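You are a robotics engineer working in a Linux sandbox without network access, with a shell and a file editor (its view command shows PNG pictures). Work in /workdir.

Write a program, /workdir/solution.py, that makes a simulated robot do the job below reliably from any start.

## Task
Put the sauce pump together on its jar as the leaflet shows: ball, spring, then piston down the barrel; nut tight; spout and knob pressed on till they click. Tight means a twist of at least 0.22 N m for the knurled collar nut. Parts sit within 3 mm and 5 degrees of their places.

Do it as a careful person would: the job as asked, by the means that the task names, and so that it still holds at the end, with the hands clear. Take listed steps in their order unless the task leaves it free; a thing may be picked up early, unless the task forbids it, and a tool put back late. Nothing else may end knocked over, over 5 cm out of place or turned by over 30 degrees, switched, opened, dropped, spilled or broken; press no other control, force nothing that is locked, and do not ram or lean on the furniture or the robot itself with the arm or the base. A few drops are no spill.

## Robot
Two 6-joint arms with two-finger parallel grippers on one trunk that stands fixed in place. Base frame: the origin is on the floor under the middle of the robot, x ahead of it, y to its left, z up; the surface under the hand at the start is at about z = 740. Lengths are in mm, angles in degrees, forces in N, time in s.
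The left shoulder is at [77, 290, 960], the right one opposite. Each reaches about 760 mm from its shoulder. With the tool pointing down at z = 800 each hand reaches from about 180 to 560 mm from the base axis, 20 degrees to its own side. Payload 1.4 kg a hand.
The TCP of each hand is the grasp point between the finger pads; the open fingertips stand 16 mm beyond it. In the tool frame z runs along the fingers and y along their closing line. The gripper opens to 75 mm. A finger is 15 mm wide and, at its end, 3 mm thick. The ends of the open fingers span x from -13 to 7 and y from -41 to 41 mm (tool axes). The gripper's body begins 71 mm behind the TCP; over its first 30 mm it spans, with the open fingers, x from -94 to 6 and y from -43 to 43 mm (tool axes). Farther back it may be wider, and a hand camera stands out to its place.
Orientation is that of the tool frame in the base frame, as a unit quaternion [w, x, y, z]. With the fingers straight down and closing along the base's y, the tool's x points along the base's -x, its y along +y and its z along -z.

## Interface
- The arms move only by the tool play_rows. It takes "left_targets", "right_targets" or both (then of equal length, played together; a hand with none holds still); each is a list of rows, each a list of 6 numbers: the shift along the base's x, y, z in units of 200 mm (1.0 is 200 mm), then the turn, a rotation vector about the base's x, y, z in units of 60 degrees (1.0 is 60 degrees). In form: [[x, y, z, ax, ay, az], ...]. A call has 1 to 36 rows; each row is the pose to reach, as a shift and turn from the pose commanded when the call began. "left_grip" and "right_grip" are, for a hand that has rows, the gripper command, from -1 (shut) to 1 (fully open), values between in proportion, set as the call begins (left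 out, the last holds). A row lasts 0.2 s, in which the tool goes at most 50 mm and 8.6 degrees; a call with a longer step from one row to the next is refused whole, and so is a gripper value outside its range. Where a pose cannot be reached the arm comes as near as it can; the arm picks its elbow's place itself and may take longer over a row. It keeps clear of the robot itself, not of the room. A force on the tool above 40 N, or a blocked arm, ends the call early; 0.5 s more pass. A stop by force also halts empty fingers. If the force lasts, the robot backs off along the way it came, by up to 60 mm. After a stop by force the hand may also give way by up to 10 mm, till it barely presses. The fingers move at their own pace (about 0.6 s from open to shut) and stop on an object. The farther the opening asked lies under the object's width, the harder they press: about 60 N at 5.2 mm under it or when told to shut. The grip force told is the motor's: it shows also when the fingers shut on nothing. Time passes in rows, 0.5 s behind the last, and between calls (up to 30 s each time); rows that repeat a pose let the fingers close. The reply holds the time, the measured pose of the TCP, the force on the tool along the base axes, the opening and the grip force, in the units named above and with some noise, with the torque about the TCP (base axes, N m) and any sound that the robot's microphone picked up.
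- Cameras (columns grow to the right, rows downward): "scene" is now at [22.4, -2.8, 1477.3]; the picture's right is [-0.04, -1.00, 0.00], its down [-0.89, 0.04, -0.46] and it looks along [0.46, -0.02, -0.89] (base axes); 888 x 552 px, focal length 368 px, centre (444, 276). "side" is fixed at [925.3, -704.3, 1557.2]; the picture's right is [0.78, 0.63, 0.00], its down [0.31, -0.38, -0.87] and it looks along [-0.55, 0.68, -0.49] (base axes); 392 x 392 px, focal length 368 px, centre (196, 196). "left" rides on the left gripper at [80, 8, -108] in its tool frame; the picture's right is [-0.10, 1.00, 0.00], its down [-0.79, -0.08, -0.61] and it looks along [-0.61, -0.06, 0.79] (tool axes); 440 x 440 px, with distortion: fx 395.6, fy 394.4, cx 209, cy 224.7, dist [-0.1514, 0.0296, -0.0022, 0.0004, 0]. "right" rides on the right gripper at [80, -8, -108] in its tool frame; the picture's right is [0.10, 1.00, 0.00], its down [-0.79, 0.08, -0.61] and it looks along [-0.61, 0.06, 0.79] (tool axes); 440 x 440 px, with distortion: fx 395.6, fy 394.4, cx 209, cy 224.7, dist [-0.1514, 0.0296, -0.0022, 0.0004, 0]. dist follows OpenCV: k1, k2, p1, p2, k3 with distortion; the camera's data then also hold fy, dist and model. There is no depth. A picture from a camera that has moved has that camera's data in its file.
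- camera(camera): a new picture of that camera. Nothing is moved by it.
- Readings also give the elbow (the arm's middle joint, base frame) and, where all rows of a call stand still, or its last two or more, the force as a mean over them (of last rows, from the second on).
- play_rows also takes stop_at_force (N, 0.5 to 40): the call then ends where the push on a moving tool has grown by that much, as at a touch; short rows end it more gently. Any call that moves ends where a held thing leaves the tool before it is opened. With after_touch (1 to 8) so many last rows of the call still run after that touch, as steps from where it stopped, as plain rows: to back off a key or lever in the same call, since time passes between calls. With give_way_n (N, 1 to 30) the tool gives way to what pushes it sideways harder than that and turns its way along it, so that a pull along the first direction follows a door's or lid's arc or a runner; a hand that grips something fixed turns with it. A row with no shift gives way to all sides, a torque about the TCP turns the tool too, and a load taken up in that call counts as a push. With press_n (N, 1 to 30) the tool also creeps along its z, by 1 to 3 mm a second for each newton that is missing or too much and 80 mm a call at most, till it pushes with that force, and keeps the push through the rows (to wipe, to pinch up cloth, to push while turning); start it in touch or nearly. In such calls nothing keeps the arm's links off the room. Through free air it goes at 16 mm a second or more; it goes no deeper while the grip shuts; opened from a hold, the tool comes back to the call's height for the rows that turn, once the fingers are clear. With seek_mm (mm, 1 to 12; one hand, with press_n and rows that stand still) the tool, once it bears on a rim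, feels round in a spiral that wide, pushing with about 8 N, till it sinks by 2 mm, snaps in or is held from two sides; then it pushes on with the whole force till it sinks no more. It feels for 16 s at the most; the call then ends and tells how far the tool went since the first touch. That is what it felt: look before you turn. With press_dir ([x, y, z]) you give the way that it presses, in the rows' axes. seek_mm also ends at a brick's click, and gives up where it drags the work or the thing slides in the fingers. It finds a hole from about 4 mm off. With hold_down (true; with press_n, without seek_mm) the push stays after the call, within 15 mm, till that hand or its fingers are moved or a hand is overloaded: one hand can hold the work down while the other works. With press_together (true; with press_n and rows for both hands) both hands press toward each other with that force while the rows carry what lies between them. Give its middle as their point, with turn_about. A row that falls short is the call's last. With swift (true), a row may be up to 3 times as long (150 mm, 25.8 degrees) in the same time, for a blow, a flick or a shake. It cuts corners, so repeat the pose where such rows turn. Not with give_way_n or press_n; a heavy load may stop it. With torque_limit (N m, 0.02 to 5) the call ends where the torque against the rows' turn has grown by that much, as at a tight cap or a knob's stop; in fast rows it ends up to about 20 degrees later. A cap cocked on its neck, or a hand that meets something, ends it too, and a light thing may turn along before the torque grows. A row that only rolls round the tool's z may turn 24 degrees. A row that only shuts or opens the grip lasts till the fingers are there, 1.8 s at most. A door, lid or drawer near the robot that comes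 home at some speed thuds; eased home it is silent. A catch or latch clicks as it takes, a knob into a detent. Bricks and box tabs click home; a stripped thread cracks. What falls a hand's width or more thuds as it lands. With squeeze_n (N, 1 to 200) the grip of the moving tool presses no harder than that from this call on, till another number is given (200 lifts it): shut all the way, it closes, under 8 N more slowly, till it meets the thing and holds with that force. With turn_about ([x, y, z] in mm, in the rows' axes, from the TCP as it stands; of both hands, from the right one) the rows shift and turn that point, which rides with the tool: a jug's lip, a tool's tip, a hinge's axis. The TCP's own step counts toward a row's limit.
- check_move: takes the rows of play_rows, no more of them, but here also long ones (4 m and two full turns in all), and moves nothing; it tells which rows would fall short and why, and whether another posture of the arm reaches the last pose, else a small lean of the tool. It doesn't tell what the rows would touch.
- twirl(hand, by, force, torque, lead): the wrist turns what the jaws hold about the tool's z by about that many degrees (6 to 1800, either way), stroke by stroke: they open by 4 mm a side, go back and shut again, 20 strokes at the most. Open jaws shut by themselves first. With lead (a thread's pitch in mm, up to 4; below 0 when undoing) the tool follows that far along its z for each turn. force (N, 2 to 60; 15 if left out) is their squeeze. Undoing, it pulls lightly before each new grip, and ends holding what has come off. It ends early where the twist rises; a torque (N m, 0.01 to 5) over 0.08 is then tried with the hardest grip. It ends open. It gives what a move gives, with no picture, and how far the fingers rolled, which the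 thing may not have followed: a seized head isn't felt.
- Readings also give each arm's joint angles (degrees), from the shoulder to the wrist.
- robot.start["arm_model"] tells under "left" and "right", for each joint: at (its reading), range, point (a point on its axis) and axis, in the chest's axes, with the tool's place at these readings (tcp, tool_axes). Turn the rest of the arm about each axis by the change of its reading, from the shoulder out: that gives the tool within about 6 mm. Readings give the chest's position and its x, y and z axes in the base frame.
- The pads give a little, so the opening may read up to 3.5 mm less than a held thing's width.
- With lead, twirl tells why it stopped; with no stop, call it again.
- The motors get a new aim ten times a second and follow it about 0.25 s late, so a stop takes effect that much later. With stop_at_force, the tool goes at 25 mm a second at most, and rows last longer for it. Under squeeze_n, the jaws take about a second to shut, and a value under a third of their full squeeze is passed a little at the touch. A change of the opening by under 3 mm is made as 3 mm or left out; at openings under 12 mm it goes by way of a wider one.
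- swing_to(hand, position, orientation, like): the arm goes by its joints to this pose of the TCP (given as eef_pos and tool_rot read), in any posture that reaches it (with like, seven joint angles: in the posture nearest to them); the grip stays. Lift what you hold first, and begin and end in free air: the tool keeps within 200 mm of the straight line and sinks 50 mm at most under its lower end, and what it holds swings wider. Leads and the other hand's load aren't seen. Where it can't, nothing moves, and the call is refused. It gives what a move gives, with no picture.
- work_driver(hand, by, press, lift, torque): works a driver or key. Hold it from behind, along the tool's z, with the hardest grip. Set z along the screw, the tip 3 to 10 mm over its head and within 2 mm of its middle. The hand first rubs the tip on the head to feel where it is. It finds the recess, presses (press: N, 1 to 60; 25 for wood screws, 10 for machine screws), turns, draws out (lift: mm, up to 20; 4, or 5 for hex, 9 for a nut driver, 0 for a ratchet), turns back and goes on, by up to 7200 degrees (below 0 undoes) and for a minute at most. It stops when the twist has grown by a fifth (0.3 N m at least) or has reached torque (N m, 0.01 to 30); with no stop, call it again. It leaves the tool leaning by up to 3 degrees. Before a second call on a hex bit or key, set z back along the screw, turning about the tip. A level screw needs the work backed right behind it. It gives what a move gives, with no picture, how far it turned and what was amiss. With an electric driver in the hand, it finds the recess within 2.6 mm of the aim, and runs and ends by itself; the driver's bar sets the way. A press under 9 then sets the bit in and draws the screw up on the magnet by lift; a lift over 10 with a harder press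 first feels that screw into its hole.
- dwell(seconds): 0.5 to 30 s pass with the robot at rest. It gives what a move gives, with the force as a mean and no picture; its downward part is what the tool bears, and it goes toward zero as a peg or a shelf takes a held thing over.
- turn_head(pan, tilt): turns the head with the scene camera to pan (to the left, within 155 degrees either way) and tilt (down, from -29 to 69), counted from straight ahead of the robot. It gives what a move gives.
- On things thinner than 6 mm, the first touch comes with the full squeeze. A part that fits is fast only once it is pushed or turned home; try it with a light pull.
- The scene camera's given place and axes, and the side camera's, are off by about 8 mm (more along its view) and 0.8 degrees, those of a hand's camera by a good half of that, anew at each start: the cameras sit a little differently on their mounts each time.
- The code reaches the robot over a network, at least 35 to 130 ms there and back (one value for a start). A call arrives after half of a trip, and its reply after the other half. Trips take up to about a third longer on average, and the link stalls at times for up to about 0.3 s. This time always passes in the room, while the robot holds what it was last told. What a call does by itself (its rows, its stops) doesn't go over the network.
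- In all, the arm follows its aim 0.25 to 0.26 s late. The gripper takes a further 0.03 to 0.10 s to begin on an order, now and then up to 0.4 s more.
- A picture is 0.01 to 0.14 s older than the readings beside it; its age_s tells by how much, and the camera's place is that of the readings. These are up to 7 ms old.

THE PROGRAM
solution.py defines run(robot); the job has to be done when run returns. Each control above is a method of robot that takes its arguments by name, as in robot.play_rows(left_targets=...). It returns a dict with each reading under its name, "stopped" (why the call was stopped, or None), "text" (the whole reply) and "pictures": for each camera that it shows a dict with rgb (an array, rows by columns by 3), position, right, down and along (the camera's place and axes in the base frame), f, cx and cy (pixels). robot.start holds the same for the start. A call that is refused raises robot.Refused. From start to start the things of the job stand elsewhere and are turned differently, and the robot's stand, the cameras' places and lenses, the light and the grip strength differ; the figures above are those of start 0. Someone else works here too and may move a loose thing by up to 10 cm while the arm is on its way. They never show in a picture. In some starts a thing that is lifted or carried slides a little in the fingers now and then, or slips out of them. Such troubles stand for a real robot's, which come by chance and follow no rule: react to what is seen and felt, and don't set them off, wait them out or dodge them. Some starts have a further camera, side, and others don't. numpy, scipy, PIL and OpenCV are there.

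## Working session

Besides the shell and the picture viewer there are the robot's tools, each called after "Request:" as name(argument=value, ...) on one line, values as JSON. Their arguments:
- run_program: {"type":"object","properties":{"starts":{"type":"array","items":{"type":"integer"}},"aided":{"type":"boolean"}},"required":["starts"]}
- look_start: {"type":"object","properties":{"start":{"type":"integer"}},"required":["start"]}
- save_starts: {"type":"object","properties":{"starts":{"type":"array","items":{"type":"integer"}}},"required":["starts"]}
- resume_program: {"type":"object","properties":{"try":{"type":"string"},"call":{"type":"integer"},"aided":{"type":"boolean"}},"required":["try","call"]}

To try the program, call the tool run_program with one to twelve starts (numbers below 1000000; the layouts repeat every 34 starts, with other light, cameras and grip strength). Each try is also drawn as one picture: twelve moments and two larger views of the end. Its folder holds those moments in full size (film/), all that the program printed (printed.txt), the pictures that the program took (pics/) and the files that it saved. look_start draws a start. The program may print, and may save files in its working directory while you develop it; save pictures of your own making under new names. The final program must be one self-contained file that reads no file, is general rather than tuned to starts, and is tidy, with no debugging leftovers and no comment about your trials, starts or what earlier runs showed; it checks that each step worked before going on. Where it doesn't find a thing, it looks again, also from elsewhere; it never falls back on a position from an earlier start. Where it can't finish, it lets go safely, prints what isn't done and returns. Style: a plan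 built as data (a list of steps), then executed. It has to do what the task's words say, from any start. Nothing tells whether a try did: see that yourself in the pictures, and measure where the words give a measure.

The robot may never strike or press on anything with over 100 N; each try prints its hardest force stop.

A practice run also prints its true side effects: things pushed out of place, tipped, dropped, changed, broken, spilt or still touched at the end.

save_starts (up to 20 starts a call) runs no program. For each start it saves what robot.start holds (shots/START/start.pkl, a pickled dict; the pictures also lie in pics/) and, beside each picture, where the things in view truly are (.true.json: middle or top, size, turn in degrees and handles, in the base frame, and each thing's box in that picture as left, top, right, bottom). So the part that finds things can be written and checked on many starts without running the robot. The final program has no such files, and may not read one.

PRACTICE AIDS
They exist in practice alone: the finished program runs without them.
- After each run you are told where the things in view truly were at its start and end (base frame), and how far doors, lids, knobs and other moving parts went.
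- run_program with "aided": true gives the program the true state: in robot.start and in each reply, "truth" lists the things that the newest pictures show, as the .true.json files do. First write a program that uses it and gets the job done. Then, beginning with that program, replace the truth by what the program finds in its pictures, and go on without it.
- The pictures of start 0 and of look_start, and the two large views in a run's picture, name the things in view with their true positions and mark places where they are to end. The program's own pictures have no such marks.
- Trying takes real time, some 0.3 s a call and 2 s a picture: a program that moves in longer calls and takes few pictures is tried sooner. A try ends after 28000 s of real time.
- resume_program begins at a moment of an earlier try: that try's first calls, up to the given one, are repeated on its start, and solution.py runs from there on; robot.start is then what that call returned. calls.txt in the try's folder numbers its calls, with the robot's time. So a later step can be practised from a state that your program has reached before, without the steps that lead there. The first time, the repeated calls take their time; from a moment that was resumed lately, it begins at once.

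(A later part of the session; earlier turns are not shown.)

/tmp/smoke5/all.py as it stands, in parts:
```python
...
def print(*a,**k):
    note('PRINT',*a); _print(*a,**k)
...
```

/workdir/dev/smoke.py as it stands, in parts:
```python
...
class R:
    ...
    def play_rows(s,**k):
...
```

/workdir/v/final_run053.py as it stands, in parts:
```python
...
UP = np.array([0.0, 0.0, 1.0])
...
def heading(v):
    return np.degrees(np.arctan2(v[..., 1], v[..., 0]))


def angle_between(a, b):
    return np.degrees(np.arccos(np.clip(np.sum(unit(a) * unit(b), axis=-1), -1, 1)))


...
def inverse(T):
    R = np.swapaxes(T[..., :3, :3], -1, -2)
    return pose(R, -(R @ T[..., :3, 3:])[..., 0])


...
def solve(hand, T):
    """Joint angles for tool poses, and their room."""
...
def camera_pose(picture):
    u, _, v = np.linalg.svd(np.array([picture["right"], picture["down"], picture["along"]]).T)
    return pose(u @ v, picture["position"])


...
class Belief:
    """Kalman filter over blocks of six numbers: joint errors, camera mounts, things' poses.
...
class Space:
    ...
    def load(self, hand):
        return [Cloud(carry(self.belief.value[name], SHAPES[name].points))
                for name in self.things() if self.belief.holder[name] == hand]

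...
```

View /workdir/v/m1.png

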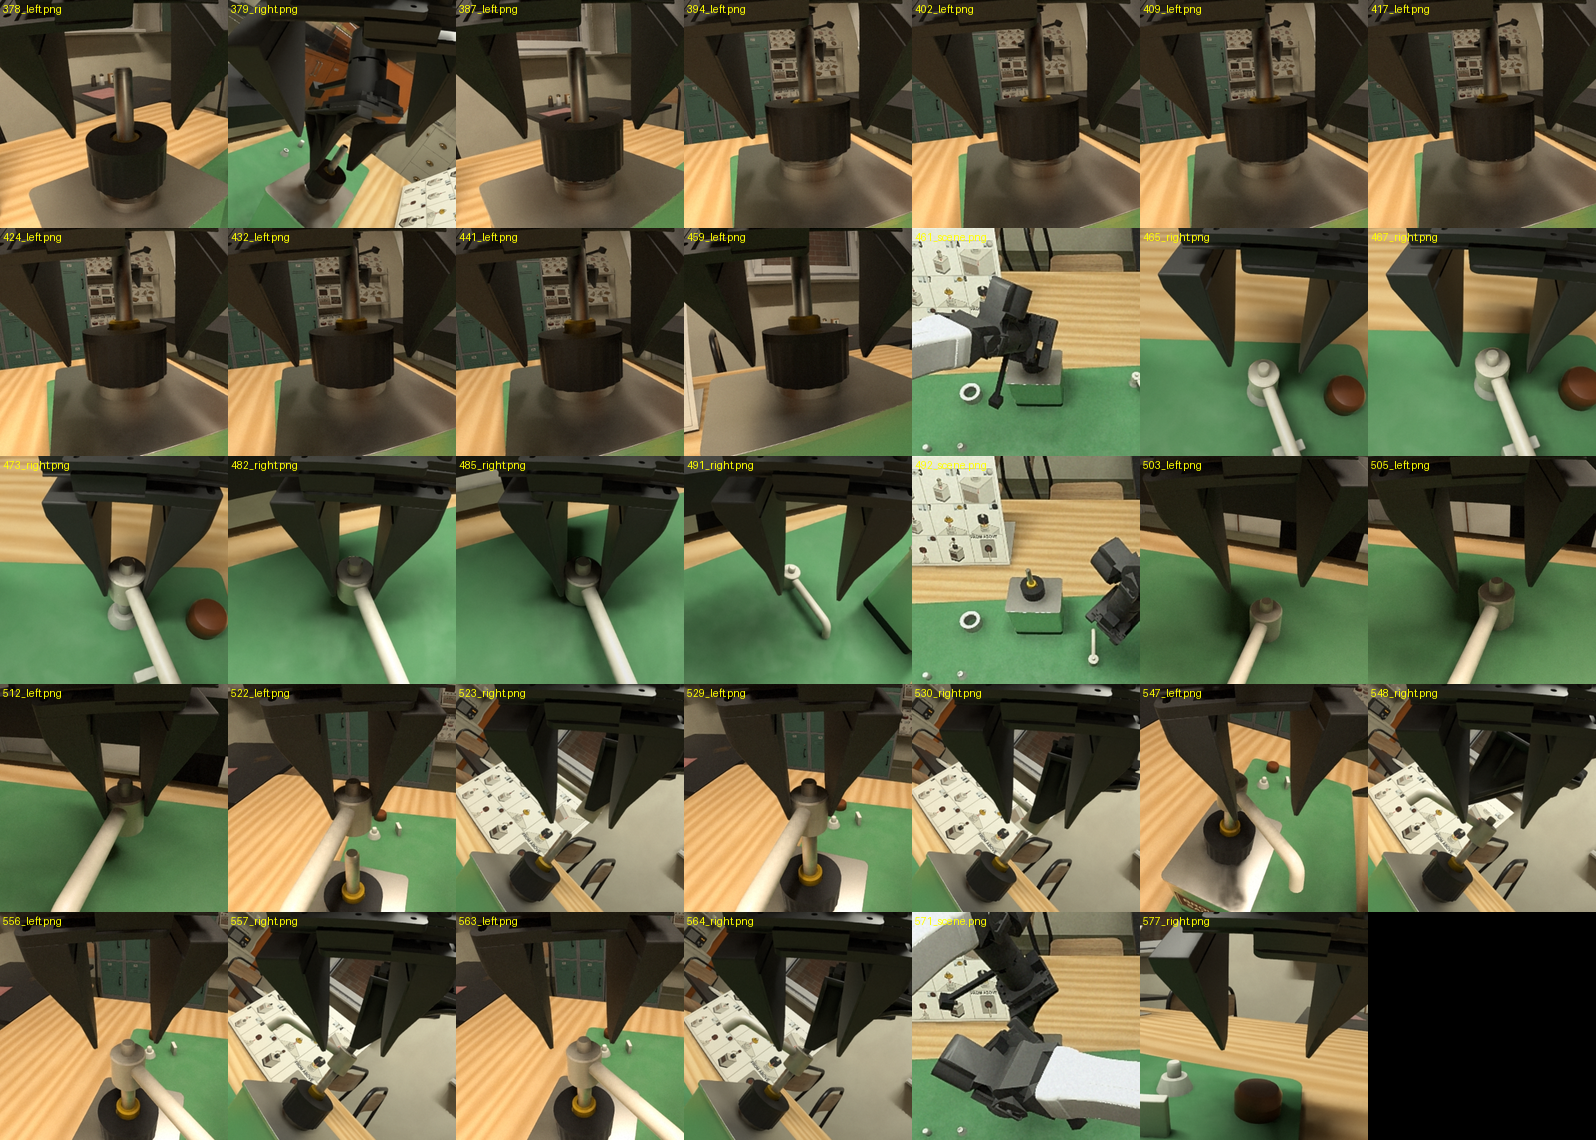

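```bash
cd /workdir && cat src/c_robot.py && python3 - <<'EOF'
exec(open('/workdir/dev/lib.py').read())
import json
b=Belief(pickle.load(open('/workdir/shots/15/start.pkl','rb')))
for n in ('522','529','547','556','563'):
    D=json.load(open(f'/workdir/runs/053_start423/pics/{n}_left.json'))
    T=camera_pose(D)@inverse(b.nominal_mount['left'])
    m,room=solve('left',T)
    print(n,T[:3,3],'lean',round(float(angle_between(T[:3,2],-UP))),'yhead',round(float(heading(T[:3,1]))),m,room)
EOF
```

```text
# ---------------------------------------------------------------- the robot's own shape

OPEN = 75.0
# Cross-sections of a finger: z, and there its least x, greatest x and thickness.
FINGER = [(16.0, -9.0, 5.2, 3.0), (-11.0, -30.0, 5.8, 7.3), (-52.0, -60.0, 6.5, 23.5)]
# The finger's outline as its camera sees it: (z, x) of the back edge, (z, thickness) in front.
FINGER_BACK = np.array([(-32, -43.1), (-20, -35.0), (0, -22.3), (6, -17.9), (12, -12.3), (16, -8.7)])
FINGER_FRONT = np.array([(-40, 18.6), (-12, 7.5), (-6, 6.5), (16, 2.9)])
FINGER_PAD = 0.75


def box(low, high):
    return np.array(list(itertools.product(*zip(low, high))), float)


def gripper_pieces(gap):
    """Corners of convex pieces in the tool frame: the fingers' four first, then the rest."""
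    pieces = [np.array([(x, side * (gap / 2 + t), z) for z, back, front, thick in FINGER[k:k + 2]
                        for x in (back, front) for t in (0, thick)])
              for k in (0, 1) for side in (-1, 1)]
    half = max(gap / 2 + 36, 56)
    camera = carry(pose(about(1, -37.7), (80, 0, -108)), box((-13, -21, -26), (13, 21, 0)))
    return pieces + [box((-92, -half, -71), (7, half, -52)), box((-94, -45, -95), (7, 45, -71)),
                     box((-76, -32, -200), (-12, 32, -95)), camera, box((-12, -12, -130), (80, 12, -116))]


class Fingers:
    """The fingers as a shape to fit, which tells how their camera sits."""
    colour, size, width, spacing, middle = "black", 48.0, 48.0, 2.0, np.zeros(3)

    def __init__(self, gap):
        self.solids, rows, points = (self,), [], []
        z = np.arange(15.0, -38, -1.5)
        for side in (-1, 1):
            inner = np.c_[np.interp(z, *FINGER_BACK.T), 0 * z + side * (gap / 2 + FINGER_PAD), z]
            outer = np.c_[5.4 - z / 50, side * (gap / 2 + np.interp(z, *FINGER_FRONT.T)), z]
            tip = np.array([(5.1, side * (gap / 2 + t), 16.0) for t in (1.3, 1.8, 2.3)])
            for line, outward in ((inner[z > -31], (0, -side, 0)), (outer, (0, side, 0)), (tip, UP)):
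                rows.append(np.c_[line, unit(np.gradient(line, axis=0)),
                                  np.tile([*outward, 1, 0], (len(line), 1))])
            points.append((inner + outer) / 2)
        self.rows, self.points = np.vstack(rows), np.vstack(points)
        self.normals = np.tile([0.7, 0, -0.7], (len(self.points), 1))
        self.colours = np.array([self.colour] * len(self.points))

    def outline(self, eye, spacing):
        return self.rows

    def hides(self, points, eye):
        return np.zeros(len(points), bool)


class Cloud:
    """Points on the surface of a piece that moves with the tool."""

    def __init__(self, points, padding=0.0):
        self.points, self.padding = points, padding
        self.centre = (points.min(0) + points.max(0)) / 2
        self.radius = norm(points - self.centre).max() + padding


def hexahedron_cloud(corners, spacing, padding):
    cube = corners.reshape(2, 2, 2, 3)
    steps = [np.linspace(0, 1, int(norm(np.diff(cube, axis=k)).max() / spacing + 2)) for k in range(3)]
    points = np.einsum("ai,bj,ck,ijkx->abcx", *[np.c_[1 - t, t] for t in steps], cube)
    inner = np.zeros(points.shape[:3], bool)
    inner[1:-1, 1:-1, 1:-1] = True
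    return Cloud(points[~inner], padding)


@functools.lru_cache(64)
def gripper_clouds(gap):
    detail = [(5, 0)] * 2 + [(8, 1)] * 2 + [(15, 3)] * 5
    return [hexahedron_cloud(piece, *d) for piece, d in zip(gripper_pieces(gap), detail)]


class Boxes:
    """The boxes round some pieces, as an obstacle."""

    def __init__(self, pieces):
        self.centres = np.array([(piece.max(0) + piece.min(0)) / 2 for piece in pieces])
        self.halves = np.array([np.ptp(piece, axis=0) / 2 for piece in pieces])

    def distance(self, points):
        d = np.abs(points[..., None, :] - self.centres) - self.halves
        return (norm(np.maximum(d, 0)) + np.minimum(d.max(-1), 0)).min(-1)

    def hides(self, points, eye, slack):
        faces = self.centres[:, None] + (self.halves[:, None] + slack) * [[-1], [1]]
        shares = (faces - eye) / (points - eye + 1e-9)[:, None, None]
        return np.any(np.maximum(shares.min(2).max(-1), 0) < np.minimum(shares.max(2).min(-1), 1), -1)


class Balls:
    def __init__(self, centres, radii):
        self.centres, self.radii = centres, radii

    def distance(self, points):
        return (norm(points[..., None, :] - self.centres) - self.radii).min(-1)


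def skeleton(points, axes):
    """An arm's shoulder, elbow, forearm's bend, knuckle, wrist and wrist motor."""
    shoulder, elbow, knuckle, wrist = np.moveaxis(points[..., 1:5, :], -2, 0)
    bend = 0.75 * elbow + 0.25 * knuckle + 0.15 * np.cross(knuckle - elbow, axes[..., 2, :])
    return np.stack([shoulder, elbow, bend, knuckle, wrist, wrist + 60 * axes[..., 4, :]], -2)


# Balls along the skeleton: after which of its points, at what share of the way, how large.
LINKS = np.array([(0, 0, 50)] + [(0, t, 42) for t in np.arange(1, 7) / 6] + [(2, t, 42) for t in np.arange(6) / 5]
                 + [(3, 0.5, 42), (3, 1, 42), (4, 1, 42)])
FAR_FROM_HAND = 10  # so many of them, from the shoulder out, can be met by the arm's own hand


def link_balls(points, axes):
    bones, first = skeleton(points, axes), LINKS[:, 0].astype(int)
    return bones[..., first, :] + np.diff(bones, axis=-2)[..., first, :] * LINKS[:, 1:2]


TABLE = Boxes([box((100, -900, 600), (1100, 900, TABLE_Z))])
TRUNK = Boxes([box((-300, -520, 798), (156, 520, 868)), box((-300, -520, 600), (142, 520, 874)),
               box((-60, -50, 870), (50, 50, 1500))]
              + [box(base - [36, 36, 100], base + [36, 36, 0]) for base in BASES.values()])


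def raised(T, height):
    """Tool poses so much higher; beside the trunk they also draw away from its beam."""
    return shifted(T, height * (UP + 0.35 * ramp(T[..., 0, 3:], 200, 188) * [1, 0, 0]))


522 [ 426.26  111.88 1029.36] lean 27 yhead 22 [-24.14  20.06 -19.75 -21.32 -17.21 -40.56] 19.315372018719074
529 [ 426.81  113.95 1008.87] lean 25 yhead 24 [-24.37  19.99 -15.19 -24.99 -15.69 -39.41] 22.985512321057513
547 [ 391.87  136.72 1005.36] lean 14 yhead 25 [-24.3   27.39 -26.19  -4.94 -13.73 -39.62] 2.944700717742421
556 [ 428.44  112.82 1014.7 ] lean 25 yhead 24 [-24.41  21.04 -18.04 -22.88 -15.76 -39.56] 20.884984461232534
563 [ 427.92  112.93 1012.8 ] lean 25 yhead 23 [-24.5   20.99 -17.58 -23.07 -15.67 -40.1 ] 21.069798941344544
```

```bash
cd /workdir && cat src/g_space.py; grep -h "out of reach" runs/0[34]*/log.txt | cut -c1-420 | head -8
```

```text
# ---------------------------------------------------------------- free space

ROOMY = 25.0  # clearances are not measured beyond this


def cloud_clearance(clouds, T, obstacles):
    """For each tool pose, the least distance of the clouds from the obstacles."""
    best = np.full(len(T), ROOMY)
    centres, radii = np.array([c.centre for c in clouds]), np.array([c.radius for c in clouds])
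    for shape, X, extra in obstacles:
        relative = inverse(X) @ T
        bounds = shape.distance(carry(relative, centres)) - radii - extra
        for cloud, bound in zip(clouds, bounds.T):
            some = np.flatnonzero((bound < best) & (best > -3))
            if len(some):
                d = shape.distance(carry(relative[some], cloud.points)).min(1) - cloud.padding - extra
                best[some] = np.minimum(best[some], d)
    return best


def parked(hand):
    """Motor angles that keep an arm beside the board and out of the head camera's view."""
    turn = about(2, 68.0 if hand == "left" else -68.0)
    return solve(hand, pose(turn @ DOWN, BASES[hand] + turn @ [290, 0, 40]))[0]


class Space:
    """Tells where an arm can be, and finds its ways."""

    def __init__(self, rig):
        self.rig, self.belief = rig, rig.belief
        self.random = np.random.RandomState(1)
        self.cramped = False  # whether a part can be had only by keeping less distance

    def things(self):
        return [name for name in SHAPES if name in self.belief.value]

    def obstacles(self, hand=None, without=()):
        """The room as (shape, pose, extra distance to keep), less what the hand holds."""
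        found, extra = [(TABLE, pose(), 0.0)], {"leaflet": 3.0 if self.cramped else 9.0}
        for name in self.things():
            if name not in without and (hand is None or self.belief.holder[name] != hand):
                found.append((SHAPES[name], self.belief.where(name), extra.get(name, 0.0)))
        return found

    def arm_obstacles(self, hand, motors=None):
        points, axes, T = self.belief.arm_at(hand, self.belief.links[hand] if motors is None else motors)
        return [(Boxes(gripper_pieces(self.rig.gap(hand))), T, 12.0),
                (Balls(link_balls(points, axes), LINKS[:, 2]), pose(), 12.0)]

    def load(self, hand):
        return [Cloud(carry(self.belief.value[name], SHAPES[name].points))
                for name in self.things() if self.belief.holder[name] == hand]

    def clearance(self, hand, motors, clouds, obstacles):
        """For motor angles, the least distance of the arm and its clouds from anything."""
        points, axes, T = self.belief.arm_at(hand, motors)
        best = cloud_clearance(clouds, T, obstacles)
        balls = link_balls(points, axes)[:, 6:]
        for shape, X, extra in obstacles:
            best = np.minimum(best, (shape.distance(carry(inverse(X), balls)) - LINKS[6:, 2]).min(1) - extra)
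        # The robot judges its distance from itself by its readings.
        points, axes, T = chain(hand, motors)
        own = Boxes(gripper_pieces(OPEN)[4:]).distance(carry(inverse(T), link_balls(points, axes)))
        own = np.min([(own - LINKS[:, 2])[:, :FAR_FROM_HAND].min(1),
                      cloud_clearance(clouds[:4], T, [(TRUNK, pose(), 10.5)]),
                      cloud_clearance(clouds[4:], T, [(TRUNK, pose(), 0.0)])], 0)
        return np.minimum(best, np.maximum(2 * own - 1, own - 1))

    def route(self, hand, goal, margin=14.0):
        """A path of motor angles to the goal that keeps clear of everything, or None."""
        start = self.rig.commanded(hand)
        clouds = gripper_clouds(self.rig.gap(hand)) + self.load(hand)
        obstacles = self.obstacles(hand) + self.arm_obstacles(OTHER[hand])
        ends = np.array([start, goal])
        at_ends = self.clearance(hand, ends, clouds, obstacles)
        places = self.belief.arm_at(hand, ends)[2]

        def free(a, b):
            count = int(max(np.abs(b - a) @ [0.8, 0.8, 0.6, 0.4, 0.4, 0.2], 3))
            motors = np.linspace(a, b, count)[1:]
            for some in (motors[::5], motors):
                away = norm(forward(hand, some)[:, None, :3, 3] - forward(hand, ends)[:, :3, 3])
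                need = np.minimum(margin, np.min(at_ends - 1.5 + 0.15 * away, 1))
                if (self.clearance(hand, some, clouds, obstacles) < need).any():
                    return False
            return True

        def way_out(motors, T):
            """The end itself, then poses above and behind it that are reached freely."""
            yield motors
            back = -T[:3, 2]
            for offset in (50 * UP, 50 * back, 110 * UP, 110 * unit(back + UP), 170 * unit(back + UP)):
                q, room = self.belief.motors_for(hand, shifted(T, offset))
                if room > 1 and free(motors, q):
                    yield q

        if free(start, goal):
            return [goal]
        outs, ins = list(way_out(start, places[0])), list(way_out(goal, places[1]))
        pairs = sorted(itertools.product(range(len(outs)), range(len(ins))), key=sum)
        for i, j in pairs[1:]:
            if free(outs[i], ins[j]):
                return [outs[i], ins[j], goal]
        for tries in range(160):
            a, b = outs[self.random.randint(len(outs))], ins[self.random.randint(len(ins))]
            lift = self.random.uniform(0, 1) * np.array([0, -25, -10, 10, 0, 0])
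            wander = self.random.randn(6) * np.array([15, 10, 15, 15, 5, 25]) * min(1.5, 0.3 + tries / 50)
            via = [a + share * (b - a) + lift + wander for share in ((0.2, 0.8) if tries % 2 else (0.5,))]
            if room_of(np.array(via)).min() > 2 and all(map(free, [a, *via], [*via, b])):
                return [a, *via, b, goal]
        return None

    def travel(self, hand, goal, **options):
        """Moves an arm to the motor angles by a free way."""
        if np.abs(goal - self.rig.commanded(hand)).max() < 0.05:
            return
        for margin in (14.0, 22.0, 6.0):
            path = self.route(hand, goal, margin)
            if path and self.rig.allows(hand, paced(hand, [self.rig.commanded(hand), *path], 42)):
                for leg in path:
                    if np.abs(leg - self.rig.commanded(hand)).max() > 0.05:
                        self.rig.go(hand, [leg], hold=int(leg is goal), **options)
                return
        raise NoWay(f"no free way for the {hand} arm")

    def travel_to_any(self, hand, goals):
        """Moves an arm to one of the first goals; tells whether it could."""
        for goal in itertools.islice(goals, 0, 16, 4):
            try:
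                self.travel(hand, goal)
                return True
            except NoWay:
                continue
        return False

    def back_off(self, hand):
        """Lifts a hand until it is no longer close to anything."""
        for _ in range(4):
            clouds = gripper_clouds(self.rig.gap(hand)) + self.load(hand)
            if self.clearance(hand, self.belief.links[hand][None], clouds, self.obstacles(hand)) > 10:
                break
            self.rig.rise(hand, 30)

    def park(self, hand):
        try:
            self.travel(hand, parked(hand))
        except NoWay:
            self.back_off(hand)
            self.travel(OTHER[hand], parked(OTHER[hand]))
            self.travel(hand, parked(hand))

    def reach(self, hand, tools):
        """Travels to the first tool pose, with the other arm out of the way of them all."""
        motors, other = self.belief.motors_for(hand, np.array(tools))[0], OTHER[hand]
        clouds = gripper_clouds(OPEN) + self.load(hand)
        if (self.clearance(hand, motors, clouds, self.arm_obstacles(other)).min() < 24
                or self.route(hand, motors[0], 22.0) is None):
            self.park(other)
        try:
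            self.travel(hand, motors[0])
        except NoWay:
            self.park(other)
            self.travel(hand, motors[0])


[330] REPLY play_rows None left hand out of reach, approached as far as the arm can: row 5 (row 5: the arm would meet the robot's body; short by 3.0 mm and 0.0 degrees)
[330] PRINT slide the bush down the rod: the left arm was stopped: out of reach
[537] REPLY play_rows None right hand out of reach, approached as far as the arm can: row 1 (row 1: the arm would meet the robot's body; short by 3.0 mm and 0.0 degrees)
[537] PRINT press the spout on, over the label: the right arm was stopped: out of reach
[331] REPLY play_rows None left hand out of reach, approached as far as the arm can: row 4 (row 4: the arm would meet the robot's body; short by 3.0 mm and 1.0 degrees)
[331] PRINT slide the bush down the rod: the left arm was stopped: out of reach
[103] REPLY play_rows None left hand out of reach, approached as far as the arm can: row 2 (row 2: the arm would meet the robot's body; short by 11.0 mm and 0.0 degrees)
[103] PRINT hang the barrel in the lid: the left arm was stopped: out of reach
```

```bash
cd /workdir && sed -n '/^BASES/,$p' src/a_math.py | head -110; grep -h " press [0-9]" runs/04[028]_start*/log.txt | awk '{c[$3]++} END{for(k in c)print k,c[k]}' | sort -n | tr '\n' ';'
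```

```text
BASES = {"left": np.array([60.0, 300.0, 960.0]), "right": np.array([60.0, -300.0, 960.0])}
SHOULDER = np.array([20.0, 0.0, 0.0])
UPPER_ARM = np.array([0.0, 0.0, 264.0])
FOREARM = np.array([245.0, 0.0, 60.0])
WRIST = np.array([0.0, 0.0, -74.0])
HAND = np.array([44.0, 0.0, 166.3])
DOWN = np.diag([-1.0, 1.0, -1.0])
# Joint angles here count from: upper arm upright, forearm level, tool down.
JOINT_LOW = np.array([-145.0, -88.0, -88.0, -178.0, -88.0, -118.0])
JOINT_HIGH = np.array([145.0, 118.0, 85.0, -2.0, 88.0, 118.0])


def chain(hand, q):
    """Points on the six joints, their axes, and the tool's pose."""
    q = np.asarray(q, float)
    yaw = about(2, q[..., 0])
    pitch = [yaw @ about(1, q[..., 1:n].sum(-1)) for n in (2, 3, 4)]
    shoulder = BASES[hand] + yaw @ SHOULDER
    elbow = shoulder + pitch[0] @ UPPER_ARM
    knuckle = elbow + pitch[1] @ FOREARM
    wrist = knuckle + pitch[2] @ WRIST
    R = pitch[2] @ about(0, q[..., 4]) @ about(2, q[..., 5]) @ DOWN
    points = np.stack([BASES[hand] + 0 * wrist, shoulder, elbow, knuckle, wrist, wrist], -2)
    axes = np.stack([yaw[..., 2]] + [yaw[..., 1]] * 3 + [pitch[2][..., 0], -R[..., 2]], -2)
    return points, axes, pose(R, wrist + R @ HAND)


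def forward(hand, q):
    return chain(hand, q)[2]


def room_of(q):
    """How many degrees joint angles keep from the joints' ends and from a stretched elbow."""
    bend = q[..., 2] + np.degrees(np.arctan2(FOREARM[0], FOREARM[2]))
    return np.minimum(np.minimum(q - JOINT_LOW, JOINT_HIGH - q).min(-1), (bend - 8) / 2)


def solve(hand, T):
    """Joint angles for tool poses, and their room."""
    R = T[..., :3, :3]
    wrist = T[..., :3, 3] - R @ HAND - BASES[hand]
    q0 = heading(wrist)
    local = about(2, -q0) @ R @ DOWN
    pitch = np.degrees(np.arctan2(local[..., 0, 2], local[..., 2, 2]))
    q4 = -np.degrees(np.arcsin(np.clip(local[..., 1, 2], -1, 1)))
    q5 = np.degrees(np.arctan2(local[..., 1, 0], local[..., 1, 1]))
    reach = (about(2, -q0) @ wrist[..., None])[..., 0] - SHOULDER - about(1, pitch) @ WRIST
    a, b, d = norm(UPPER_ARM), norm(FOREARM), norm(reach)
    cosine = (d * d - a * a - b * b) / (2 * a * b)
    bend = np.arccos(np.clip(cosine, -1, 1))
    q1 = np.degrees(np.arctan2(reach[..., 0], reach[..., 2])
                    - np.arctan2(b * np.sin(bend), a + b * np.cos(bend)))
    q2 = np.degrees(bend - np.arctan2(FOREARM[0], FOREARM[2]))
    q = np.stack([q0, q1, q2, wrap(pitch - q1 - q2 + 90) - 90, q4, q5], -1)
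    return q, np.where(np.abs(cosine) < 1, room_of(q), -99.0)


def gravity_torques(hand, q):
    """Roughly what the arm's own weight asks of each joint (N m)."""
    points, axes, T = chain(hand, q)
    masses = [(1.2, (points[..., 1, :] + points[..., 2, :]) / 2, 2),
              (1.0, (points[..., 2, :] + points[..., 3, :]) / 2, 3),
              (0.45, (points[..., 3, :] + points[..., 4, :]) / 2, 4),
              (0.4, points[..., 4, :], 5),
              (0.8, place_of(T, [-35, 0, -110]), 6)]
    torques = np.zeros(np.shape(q))
    for mass, centre, joints in masses:
        moments = np.cross(centre[..., None, :] - points, -9.81e-3 * mass * UP)
        torques[..., :joints] += np.sum(moments * axes, -1)[..., :joints]
    return torques


def reading_pose(reply, hand):
    w, x, y, z = reply[hand + "_tool_rot"]
    return pose(Rotation.from_quat([x, y, z, w]).as_matrix(), reply[hand + "_eef_pos"])


def camera_pose(picture):
    u, _, v = np.linalg.svd(np.array([picture["right"], picture["down"], picture["along"]]).T)
    return pose(u @ v, picture["position"])


10 51;14 51;18 51;22 18;
```

```bash
cd /workdir && cat > solution.py <<'EOF'
def run(robot):
    print(robot.start["text"][:900])
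    r = robot.play_rows(left_targets=[[0]*6])
    print(r["text"][:700])
EOF
python3 - <<'EOF'
import pickle
s=pickle.load(open('/workdir/shots/15/start.pkl','rb'))
for j in s['arm_model']['left']['joints'] if 'joints' in s['arm_model']['left'] else [s['arm_model']['left']]: print(str(j)[:200])
EOF
```

```text
{'at': [-0.38, -7.31, 0.0, 107.4, 79.41, 90.22, -0.37], 'range': [[-148.0, 173.0], [-88.0, 118.0], [0.0, 0.0], [2.0, 175.0], [-88.0, 88.0], [2.0, 178.0], [-118.0, 118.0]], 'point': [[60.0, 300.0, -40.
```

Request:
resume_program(try="053_start423", call=486, aided=true)

```text
start 423: the program ran to its end; ended at 938 s after 1 calls; force stops 0; side effects: pump spout is still touched; picture: runs/054_start423/film.png
truly, at the start (base frame, mm): sauce pump jar middle [430.0, 116.0, 810.0], turned -180.0 degrees; pump lid middle [376.0, 522.0, 766.0], turned -169.0 degrees; pump barrel middle [220.0, 226.0, 805.0], turned 39.0 degrees; steel valve ball middle [260.0, 306.0, 772.0], turned -86.0 degrees; pump spring middle [483.0, 318.0, 782.0], turned 108.0 degrees; pump piston middle [471.0, -68.0, 793.0], turned 145.0 degrees; yellow guide bush middle [317.0, 285.0, 762.0], turned -151.0 degrees; knurled collar nut middle [221.0, -133.0, 765.0], turned -143.0 degrees; pump spout middle [420.0, -169.0, 779.0], turned -66.0 degrees; brown pump knob middle [457.0, -230.0, 760.0], turned -87.0 degrees; green pump board middle [349.0, 151.0, 759.0], turned -86.0 degrees
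truly, at the end (base frame, mm): sauce pump jar middle [430.0, 116.0, 810.0], turned 180.0 degrees; pump lid middle [429.0, 116.0, 878.0], turned 179.0 degrees; pump barrel middle [429.0, 117.0, 849.0], turned -2.0 degrees; steel valve ball middle [429.0, 117.0, 805.0], turned 157.0 degrees; pump spring middle [429.0, 117.0, 850.0], turned 65.0 degrees; pump piston middle [429.0, 117.0, 925.0], turned 159.0 degrees; yellow guide bush middle [429.0, 117.0, 910.0], turned -171.0 degrees; knurled collar nut middle [429.0, 116.0, 898.0], turned -29.0 degrees; pump spout middle [429.0, 159.0, 972.0], turned -180.0 degrees; brown pump knob middle [457.0, -230.0, 760.0], turned -87.0 degrees; green pump board middle [349.0, 151.0, 759.0], turned -86.0 degrees
time_s: 937.4
left_eef_pos: [427.7, 114.4, 989.2]
left_tool_rot: [0.182, 0.535, 0.817, -0.111]
left_ft_force: [2.9, -1.1, 4.7]
left_moment: [0.05, 0.06, 0.06]
left_finger_gap: 24.8
left_finger_force: 56.2
left_joint angles: [24.3, 20.5, 0.0, 78.4, 61.8, 74.4, -39.4]
left_elbow: [162.0, 254.0, 1207.1]
right_eef_pos: [324.6, 76.1, 1014.2]
right_tool_rot: [0.473, -0.323, 0.806, -0.15]
right_ft_force: [0.6, -0.4, -0.4]
right_moment: [0.01, 0.05, 0.02]
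right_finger_gap: 38.8
right_finger_force: 0.0
right_joint angles: [70.9, 23.3, 0.0, 83.5, 39.3, 142.3, 10.2]
right_elbow: [101.2, -182.1, 1201.8]
left joints allow a turn about the tool's z of: [80.0, -160.0]
chest position: [0.0, -0.0, 959.8]
chest axes: [[1.0, 0.0, 0.0], [0.0, 1.0, 0.0], [0.0, 0.0, 1.0]]
head pan, tilt: [0.0, 62.1]
time_s: 938.2
left_eef_pos: [427.4, 113.9, 989.1]
left_tool_rot: [0.182, 0.535, 0.818, -0.11]
left_ft_force: [-1.3, 0.1, 3.6]
left_mean force: [-0.83, 0.14, 3.11]
left_moment: [0.0, 0.0, 0.05]
left_finger_gap: 24.8
left_finger_force: 55.9
left_joint angles: [24.4, 20.5, 0.0, 78.4, 61.8, 74.5, -39.4]
left_elbow: [162.1, 253.0, 1207.1]
right_eef_pos: [324.6, 76.1, 1014.2]
right_tool_rot: [0.473, -0.323, 0.806, -0.15]
right_ft_force: [0.0, -0.3, 0.1]
right_mean force: [-0.29, -0.31, 0.23]
right_moment: [-0.01, 0.01, 0.0]
right_finger_gap: 38.8
right_finger_force: 0.1
right_joint angles: [70.9, 23.3, 0.0, 83.5, 39.3, 142.3, 10.2]
right_elbow: [101.2, -182.1, 1201.8]
left joints allow a turn abou
```

```bash
cd /workdir && cp -r src v/src_053 && grep -h "seated spout" runs/04[028]_start*/log.txt runs/03[67]_start*/log.txt | awk '{v=$NF; if(v<0)v=-v; n++; if(v>=2.3)k++; if(v>m)m=v} END{print n,k,m}'; cat dev/hooks.py; cat dev/p15.py | head -40
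```

```text
35 1 2.34

# ---- dev hooks
import time,pickle,traceback
np.set_printoptions(precision=1,suppress=True,linewidth=200)
SH={'sauce pump jar':'jar','pump lid':'lid','pump barrel':'barrel','steel valve ball':'ball','pump spring':'spring','pump piston':'piston','yellow guide bush':'bush','knurled collar nut':'nut','pump spout':'spout','brown pump knob':'knob','green pump board':'board','sauce pump leaflet':'leaflet'}
LOG=open('log.txt','w'); TRUTH={}; NPIC=[0]; NCALL=[0]; T0=time.time(); STEP0=[0]; LIMIT=330
def note(*a):
    _print('[%d]'%NCALL[0],*[round(float(x),2) if isinstance(x,(float,np.floating)) else x for x in a],file=LOG,flush=True)
_print=print
def print(*a,**k):
    note('PRINT',*a); _print(*a,**k)
class Spy:
    def __init__(s,robot): s.r=robot; s.start=robot.start; s.Refused=robot.Refused; s.see(robot.start)
    def see(s,r):
        for t in r.get('truth') or []: TRUTH[SH.get(t['name'],t['name'])]=t
    def __getattr__(s,n):
        def f(**k):
            if NCALL[0]-STEP0[0]>LIMIT: raise RuntimeError('watchdog')
            NCALL[0]+=1; r=getattr(s.r,n)(**k); s.see(r)
            if n=='check_move' and 'fall short' in r['text']: note('CHECK',r['text'][:160].replace('\n',' '))
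            if n not in('camera','check_move','turn_head'):
                if r.get('stopped') or n!='play_rows' or 'out of reach' in r['text'] or 'sound' in r['text'] or 'hear' in r['text']:
                    note('REPLY',n,r.get('stopped'),' | '.join(l for l in r['text'].split('\n') if not l.startswith(('left_','right_','chest','head','time_s','stops so','left joints','right joints')))[:300])
            return r
        return f
PEND=[None]
def flush():
    if PEND[0] is None: return
    im,name,txt=PEND[0]; PEND[0]=None
    if 'scene' not in name: im=np.ascontiguousarray(im[::-1,::-1])
    cv2.imwrite(name,im[...,::-1],[cv2.IMWRITE_JPEG_QUALITY,80])
_shoot=Eyes.shoot
def shoot(s,camera):
    flush(); NPIC[0]+=1; PEND[0]=None; pic=_shoot(s,camera); b=s.belief
    with open('rec.pkl','ab') as f: pickle.dump(dict(n=NPIC[0],camera=camera,keys=b.keys,value=b.value,holder=b.holder,links=b.links,motors=b.motors,P=b.P.astype(np.float32),sure=s.sure,gain=pic.gain,gaps={h:s.rig.gap(h) for h in BASES}),f)
    im=cv2.resize((255*(pic.rgb/255)**.75).astype(np.uint8),None,fx=2,fy=2,interpolation=cv2.INTER_CUBIC)
    m=cv2.resize((pic.clear<9e3).astype(np.uint8),None,fx=2,fy=2,interpolation=cv2.INTER_NEAREST); im[(m>0)&(cv2.erode(m,np.ones((3,3)))==0)]=(0,255,255)
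    PEND[0]=(im,'o%03d_%s.jpg'%(NPIC[0],camera),[]); return pic
Eyes.shoot=shoot
_track=Eyes.track
def track(s,pic,names,*a,**k):
    fits=_track(s,pic,names,*a,**k); b=s.belief
    if a and a[0]>1: return fits
    if fits: note('pic',NPIC[0],pic.camera,' '.join('%s%s %.2f/%.0f'%('' if f.accepted else '!',n,f.matched,f.surprise) for n,f in fits.items()))
    for n,f in fits.items():
        v=View(pic,SHAPES[n],b.relative(n,pic.camera)[0],s.hiders(n,pic.camera))
        if len(v.rows)==0 or PEND[0] is None: continue
        P_,uv,_=v.lines(v.T)
        for u in uv[pic.shows(uv,P_[:,2])]: cv2.circle(PEND[0][0],tuple(np.rint((u+.5)*2-.5).astype(int).tolist()),1,(255,0,255) if f.accepted else (255,0,0),-1)
    return fits
Eyes.track=track
def tell(b,names):
    for n in names:
        if n in TRUTH and n in b.value: t=TRUTH[n]; T=b.where(n); note('TRUTH',n,t['centre'],t['foot_top_z'],'yaw',t['yaw'],'tilt',t.get('tilt'),'belief',place_of(T,SHAPES[n].middle),T[2,3],heading(T[:3,0])+90,tilt_of(T))
def checkpoint(job,k):
    rig=job.rig; r,pic=rig.robot,job.eyes.picture; rig.robot=job.eyes.picture=None
    rig.reply={a:v for a,v in rig.reply.items() if a not in('pictures','truth')}
    D=lambda o,skip:{a:v for a,v in o.__dict__.items() if a not in skip}
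    links=('rig','belief','space','eyes','planner','scout','finder','robot')
    S={a:D(o,links) for a,o in dict(job=job,rig=rig,belief=job.belief,eyes=job.eyes,scout=job.scout,space=job.space).items()}
    S['job']={**S['job'],'fitted':list(job.fitted),'held':None,'grasp':None,'pressing':None}
    pickle.dump((k,NPIC[0],S),open('cp%02d_%d.pkl'%(k,NCALL[0]),'wb')); rig.robot=r; job.eyes.picture=pic
def restore(robot,f):
    NCALL[0]=int(f.split('_')[-1][:-4]); spy=Spy(robot); spy.start=pickle.load(open('/workdir/shots/%d/start.pkl'%(int(f.split('start')[1].split('/')[0])%34),'rb'))
    job=Job(spy); k,NPIC[0],S=pickle.load(open(f,'rb'))
    for a,o in dict(job=job,rig=job.rig,belief=job.belief,eyes=job.eyes,scout=job.scout,space=job.space).items(): o.__dict__.update(S[a])
    job.fitted={s.part:s.seat for s in PLAN[:k] if s.part}
    return job,k
RESUME=None; UNTIL=UNTIL2=MORE=99
def run(robot):
    res=RESUME and robot.start['time_s']>3
    which=RESUME if not isinstance(RESUME,list) else min(RESUME,key=lambda f:abs(pickle.load(open(f,'rb'))[2]['rig']['reply']['time_s']-robot.start['time_s'])+norm(np.array(pickle.load(open(f,'rb'))[2]['rig']['reply']['left_eef_pos'])-robot.start['left_eef_pos'])+norm(np.array(pickle.load(open(f,'rb'))[2]['rig']['reply']['right_eef_pos'])-robot.start['right_eef_pos']))
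    note('RESUME',which)
    job,k=restore(robot,which) if res else (Job(Spy(robot)),0)
    try:
        for number,step in enumerate(PLAN):
            if number<k or number>=(min(UNTIL2,k+MORE) if res else UNTIL): continue
            STEP0[0]=NCALL[0]; note('#### STEP',number,step.text,'t',job.rig.reply['time_s'],'real',round(time.time()-T0))
            if not carry_out(job,step):
                job.give_up(); print('not done: from',step.text); return
            tell(job.belief,[step.part] if step.part else PARTS if number==0 else [])
            checkpoint(job,number+1)
        print('The pump is together.' if number<UNTIL or res else 'stopped early')
    except Exception:
        note('CRASH',traceback.format_exc()[-900:]); _print('CRASH')
    finally: flush(); note('END t',job.rig.reply['time_s'],'real',round(time.time()-T0))
# fault injection: parts fall in the middle of their first carry
LIMIT=560
_approach=Fitting.approach; DROP=[None]; CUR=[0]
SETS=[{'lid','ball','bush','knob'},{'barrel','piston','nut','spout'},{'spring','bush','nut','spout','knob'}]
def approach(s):
    if DROP[0] is None:
        k=int(abs(TRUTH['jar']['centre'][0])+abs(TRUTH['jar']['centre'][1]))%3
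        DROP[0]=set(SETS[k]); note('WILL DROP',DROP[0])
    if s.name not in DROP[0]: return _approach(s)
    rig=s.rig; _play=rig.play; left=[5+NCALL[0]%3]
    def drop():
        DROP[0].discard(s.name); rig.__dict__.pop('play',None); s.__dict__.pop('watch',None)
        o=rig.opening[s.hand]; rig.set_gap(s.hand,min(s.hold.width+12,OPEN)); rig.opening[s.hand]=o
        note('DROPPED',s.name,'from',s.belief.where(s.name)[:3,3]); raise Failed('INJECTED drop')
    def play(hand,motors,*a,**k):
        if hand!=s.hand: return _play(hand,motors,*a,**k)
        n=min(left[0],len(motors)); _play(hand,motors[:n],*a,**k); left[0]-=n
        if left[0]<=0: drop()
    rig.play=play; s.watch=drop
    try: _approach(s)
    finally: rig.__dict__.pop('play',None); s.__dict__.pop('watch',None)
Fitting.approach=approach
_carry=carry_out
def carry_out(job,step):
    CUR[0]=PLAN.index(step); return _carry(job,step)
_free=Hands.free_hands; LASTCP=[-1]
def free_hands(s):
    _free(s)
    if s.held is None and LASTCP[0]!=CUR[0] and CUR[0]: LASTCP[0]=CUR[0]; checkpoint(s,CUR[0])
Hands.free_hands=free_hands
_plan_move=Job.plan_move
def plan_move(s,name,seat):
    tell(s.belief,[name]); return _plan_move(s,name,seat)
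Job.plan_move=plan_move
```

```bash
cd /workdir && cat > solution.py <<'EOF'
def run(robot):
    keep=lambda r:[l for l in r["text"].split("\n") if not l.startswith(("left_","right_f","right_m","right_e","chest","head","time_s"))]
    print(robot.start["right_eef_pos"])
    r = robot.play_rows(right_targets=[[0,-min(i,3)*0.15,0.2*i,0,0,0] for i in range(1,14)])
    print(r["stopped"], r["right_eef_pos"], keep(r))
    r = robot.play_rows(right_targets=[[0,0,0,0,0,0]]*3)
    print(r["stopped"], r["right_eef_pos"], keep(r))
    r = robot.play_rows(right_targets=[[0,0,0,0.12*i,0,0] for i in range(1,20)])
    print(r["stopped"], r["right_eef_pos"], keep(r))
    r = robot.play_rows(right_targets=[[0,0,0,-0.12*i,0,0] for i in range(1,30)])
    print(r["stopped"], r["right_eef_pos"], keep(r))
EOF
```

```text
(no output)
```

Request:
resume_program(try="053_start423", call=486, aided=true)

```text
start 423: the program ran to its end; ended at 950 s after 4 calls; force stops 0; side effects: pump spout is still touched; picture: runs/055_start423/film.png
truly, at the start (base frame, mm): sauce pump jar middle [430.0, 116.0, 810.0], turned -180.0 degrees; pump lid middle [376.0, 522.0, 766.0], turned -169.0 degrees; pump barrel middle [220.0, 226.0, 805.0], turned 39.0 degrees; steel valve ball middle [260.0, 306.0, 772.0], turned -86.0 degrees; pump spring middle [483.0, 318.0, 782.0], turned 108.0 degrees; pump piston middle [471.0, -68.0, 793.0], turned 145.0 degrees; yellow guide bush middle [317.0, 285.0, 762.0], turned -151.0 degrees; knurled collar nut middle [221.0, -133.0, 765.0], turned -143.0 degrees; pump spout middle [420.0, -169.0, 779.0], turned -66.0 degrees; brown pump knob middle [457.0, -230.0, 760.0], turned -87.0 degrees; green pump board middle [349.0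, 151.0, 759.0], turned -86.0 degrees
truly, at the end (base frame, mm): sauce pump jar middle [430.0, 116.0, 810.0], turned 180.0 degrees; pump lid middle [429.0, 116.0, 878.0], turned 179.0 degrees; pump piston middle [429.0, 117.0, 925.0], turned 159.0 degrees; yellow guide bush middle [429.0, 117.0, 910.0], turned -171.0 degrees; knurled collar nut middle [429.0, 116.0, 898.0], turned -29.0 degrees; pump spout middle [429.0, 159.0, 972.0], turned -180.0 degrees; brown pump knob middle [457.0, -230.0, 760.0], turned -87.0 degrees; green pump board middle [349.0, 151.0, 759.0], turned -86.0 degrees
[324.6, 76.1, 1014.2]
None [323.0, -14.1, 1227.3] ['right_tool_rot: [0.476, -0.324, 0.803, -0.15]', 'right_joint angles: [66.2, 23.6, 0.0, 29.5, 87.6, 139.7, 3.4]', 'right hand out of reach, approached as far as the arm can: row 6 (row 6: joint 4 at its end (1 is at the shoulder); short by 27.0 mm and 0.0 degrees)', "right joints allow a turn about the tool's z of: [120.0, -120.0]"]
None [323.0, -14.1, 1227.4] ['right_tool_rot: [0.476, -0.324, 0.803, -0.15]', 'right_joint angles: [66.2, 23.6, 0.0, 29.5, 87.6, 139.7, 3.5]', "right joints allow a turn about the tool's z of: [120.0, -120.0]"]
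None [324.9, -14.5, 1228.5] ['right_tool_rot: [0.48, 0.319, 0.437, 0.69]', 'right_joint angles: [54.9, -18.3, 0.0, 142.6, -63.7, 122.2, 74.6]', "right joints allow a turn about the tool's z of: [40.0, -180.0]"]
None [325.0, -14.7, 1226.2] ['right_tool_rot: [0.472, -0.328, 0.803, -0.156]', 'right_joint angles: [65.9, 24.5, 0.0, 28.1, 88.5, 139.5, 2.9]', 'right hand out of reach, approached as far as the arm can: row 20 (row 20: joint 4 at its end (1 is at the shoulder); short by 2.0 mm and 6.0 degrees)', "right joints allow a turn about the tool's z of: [120.0, -120.0]"]
```

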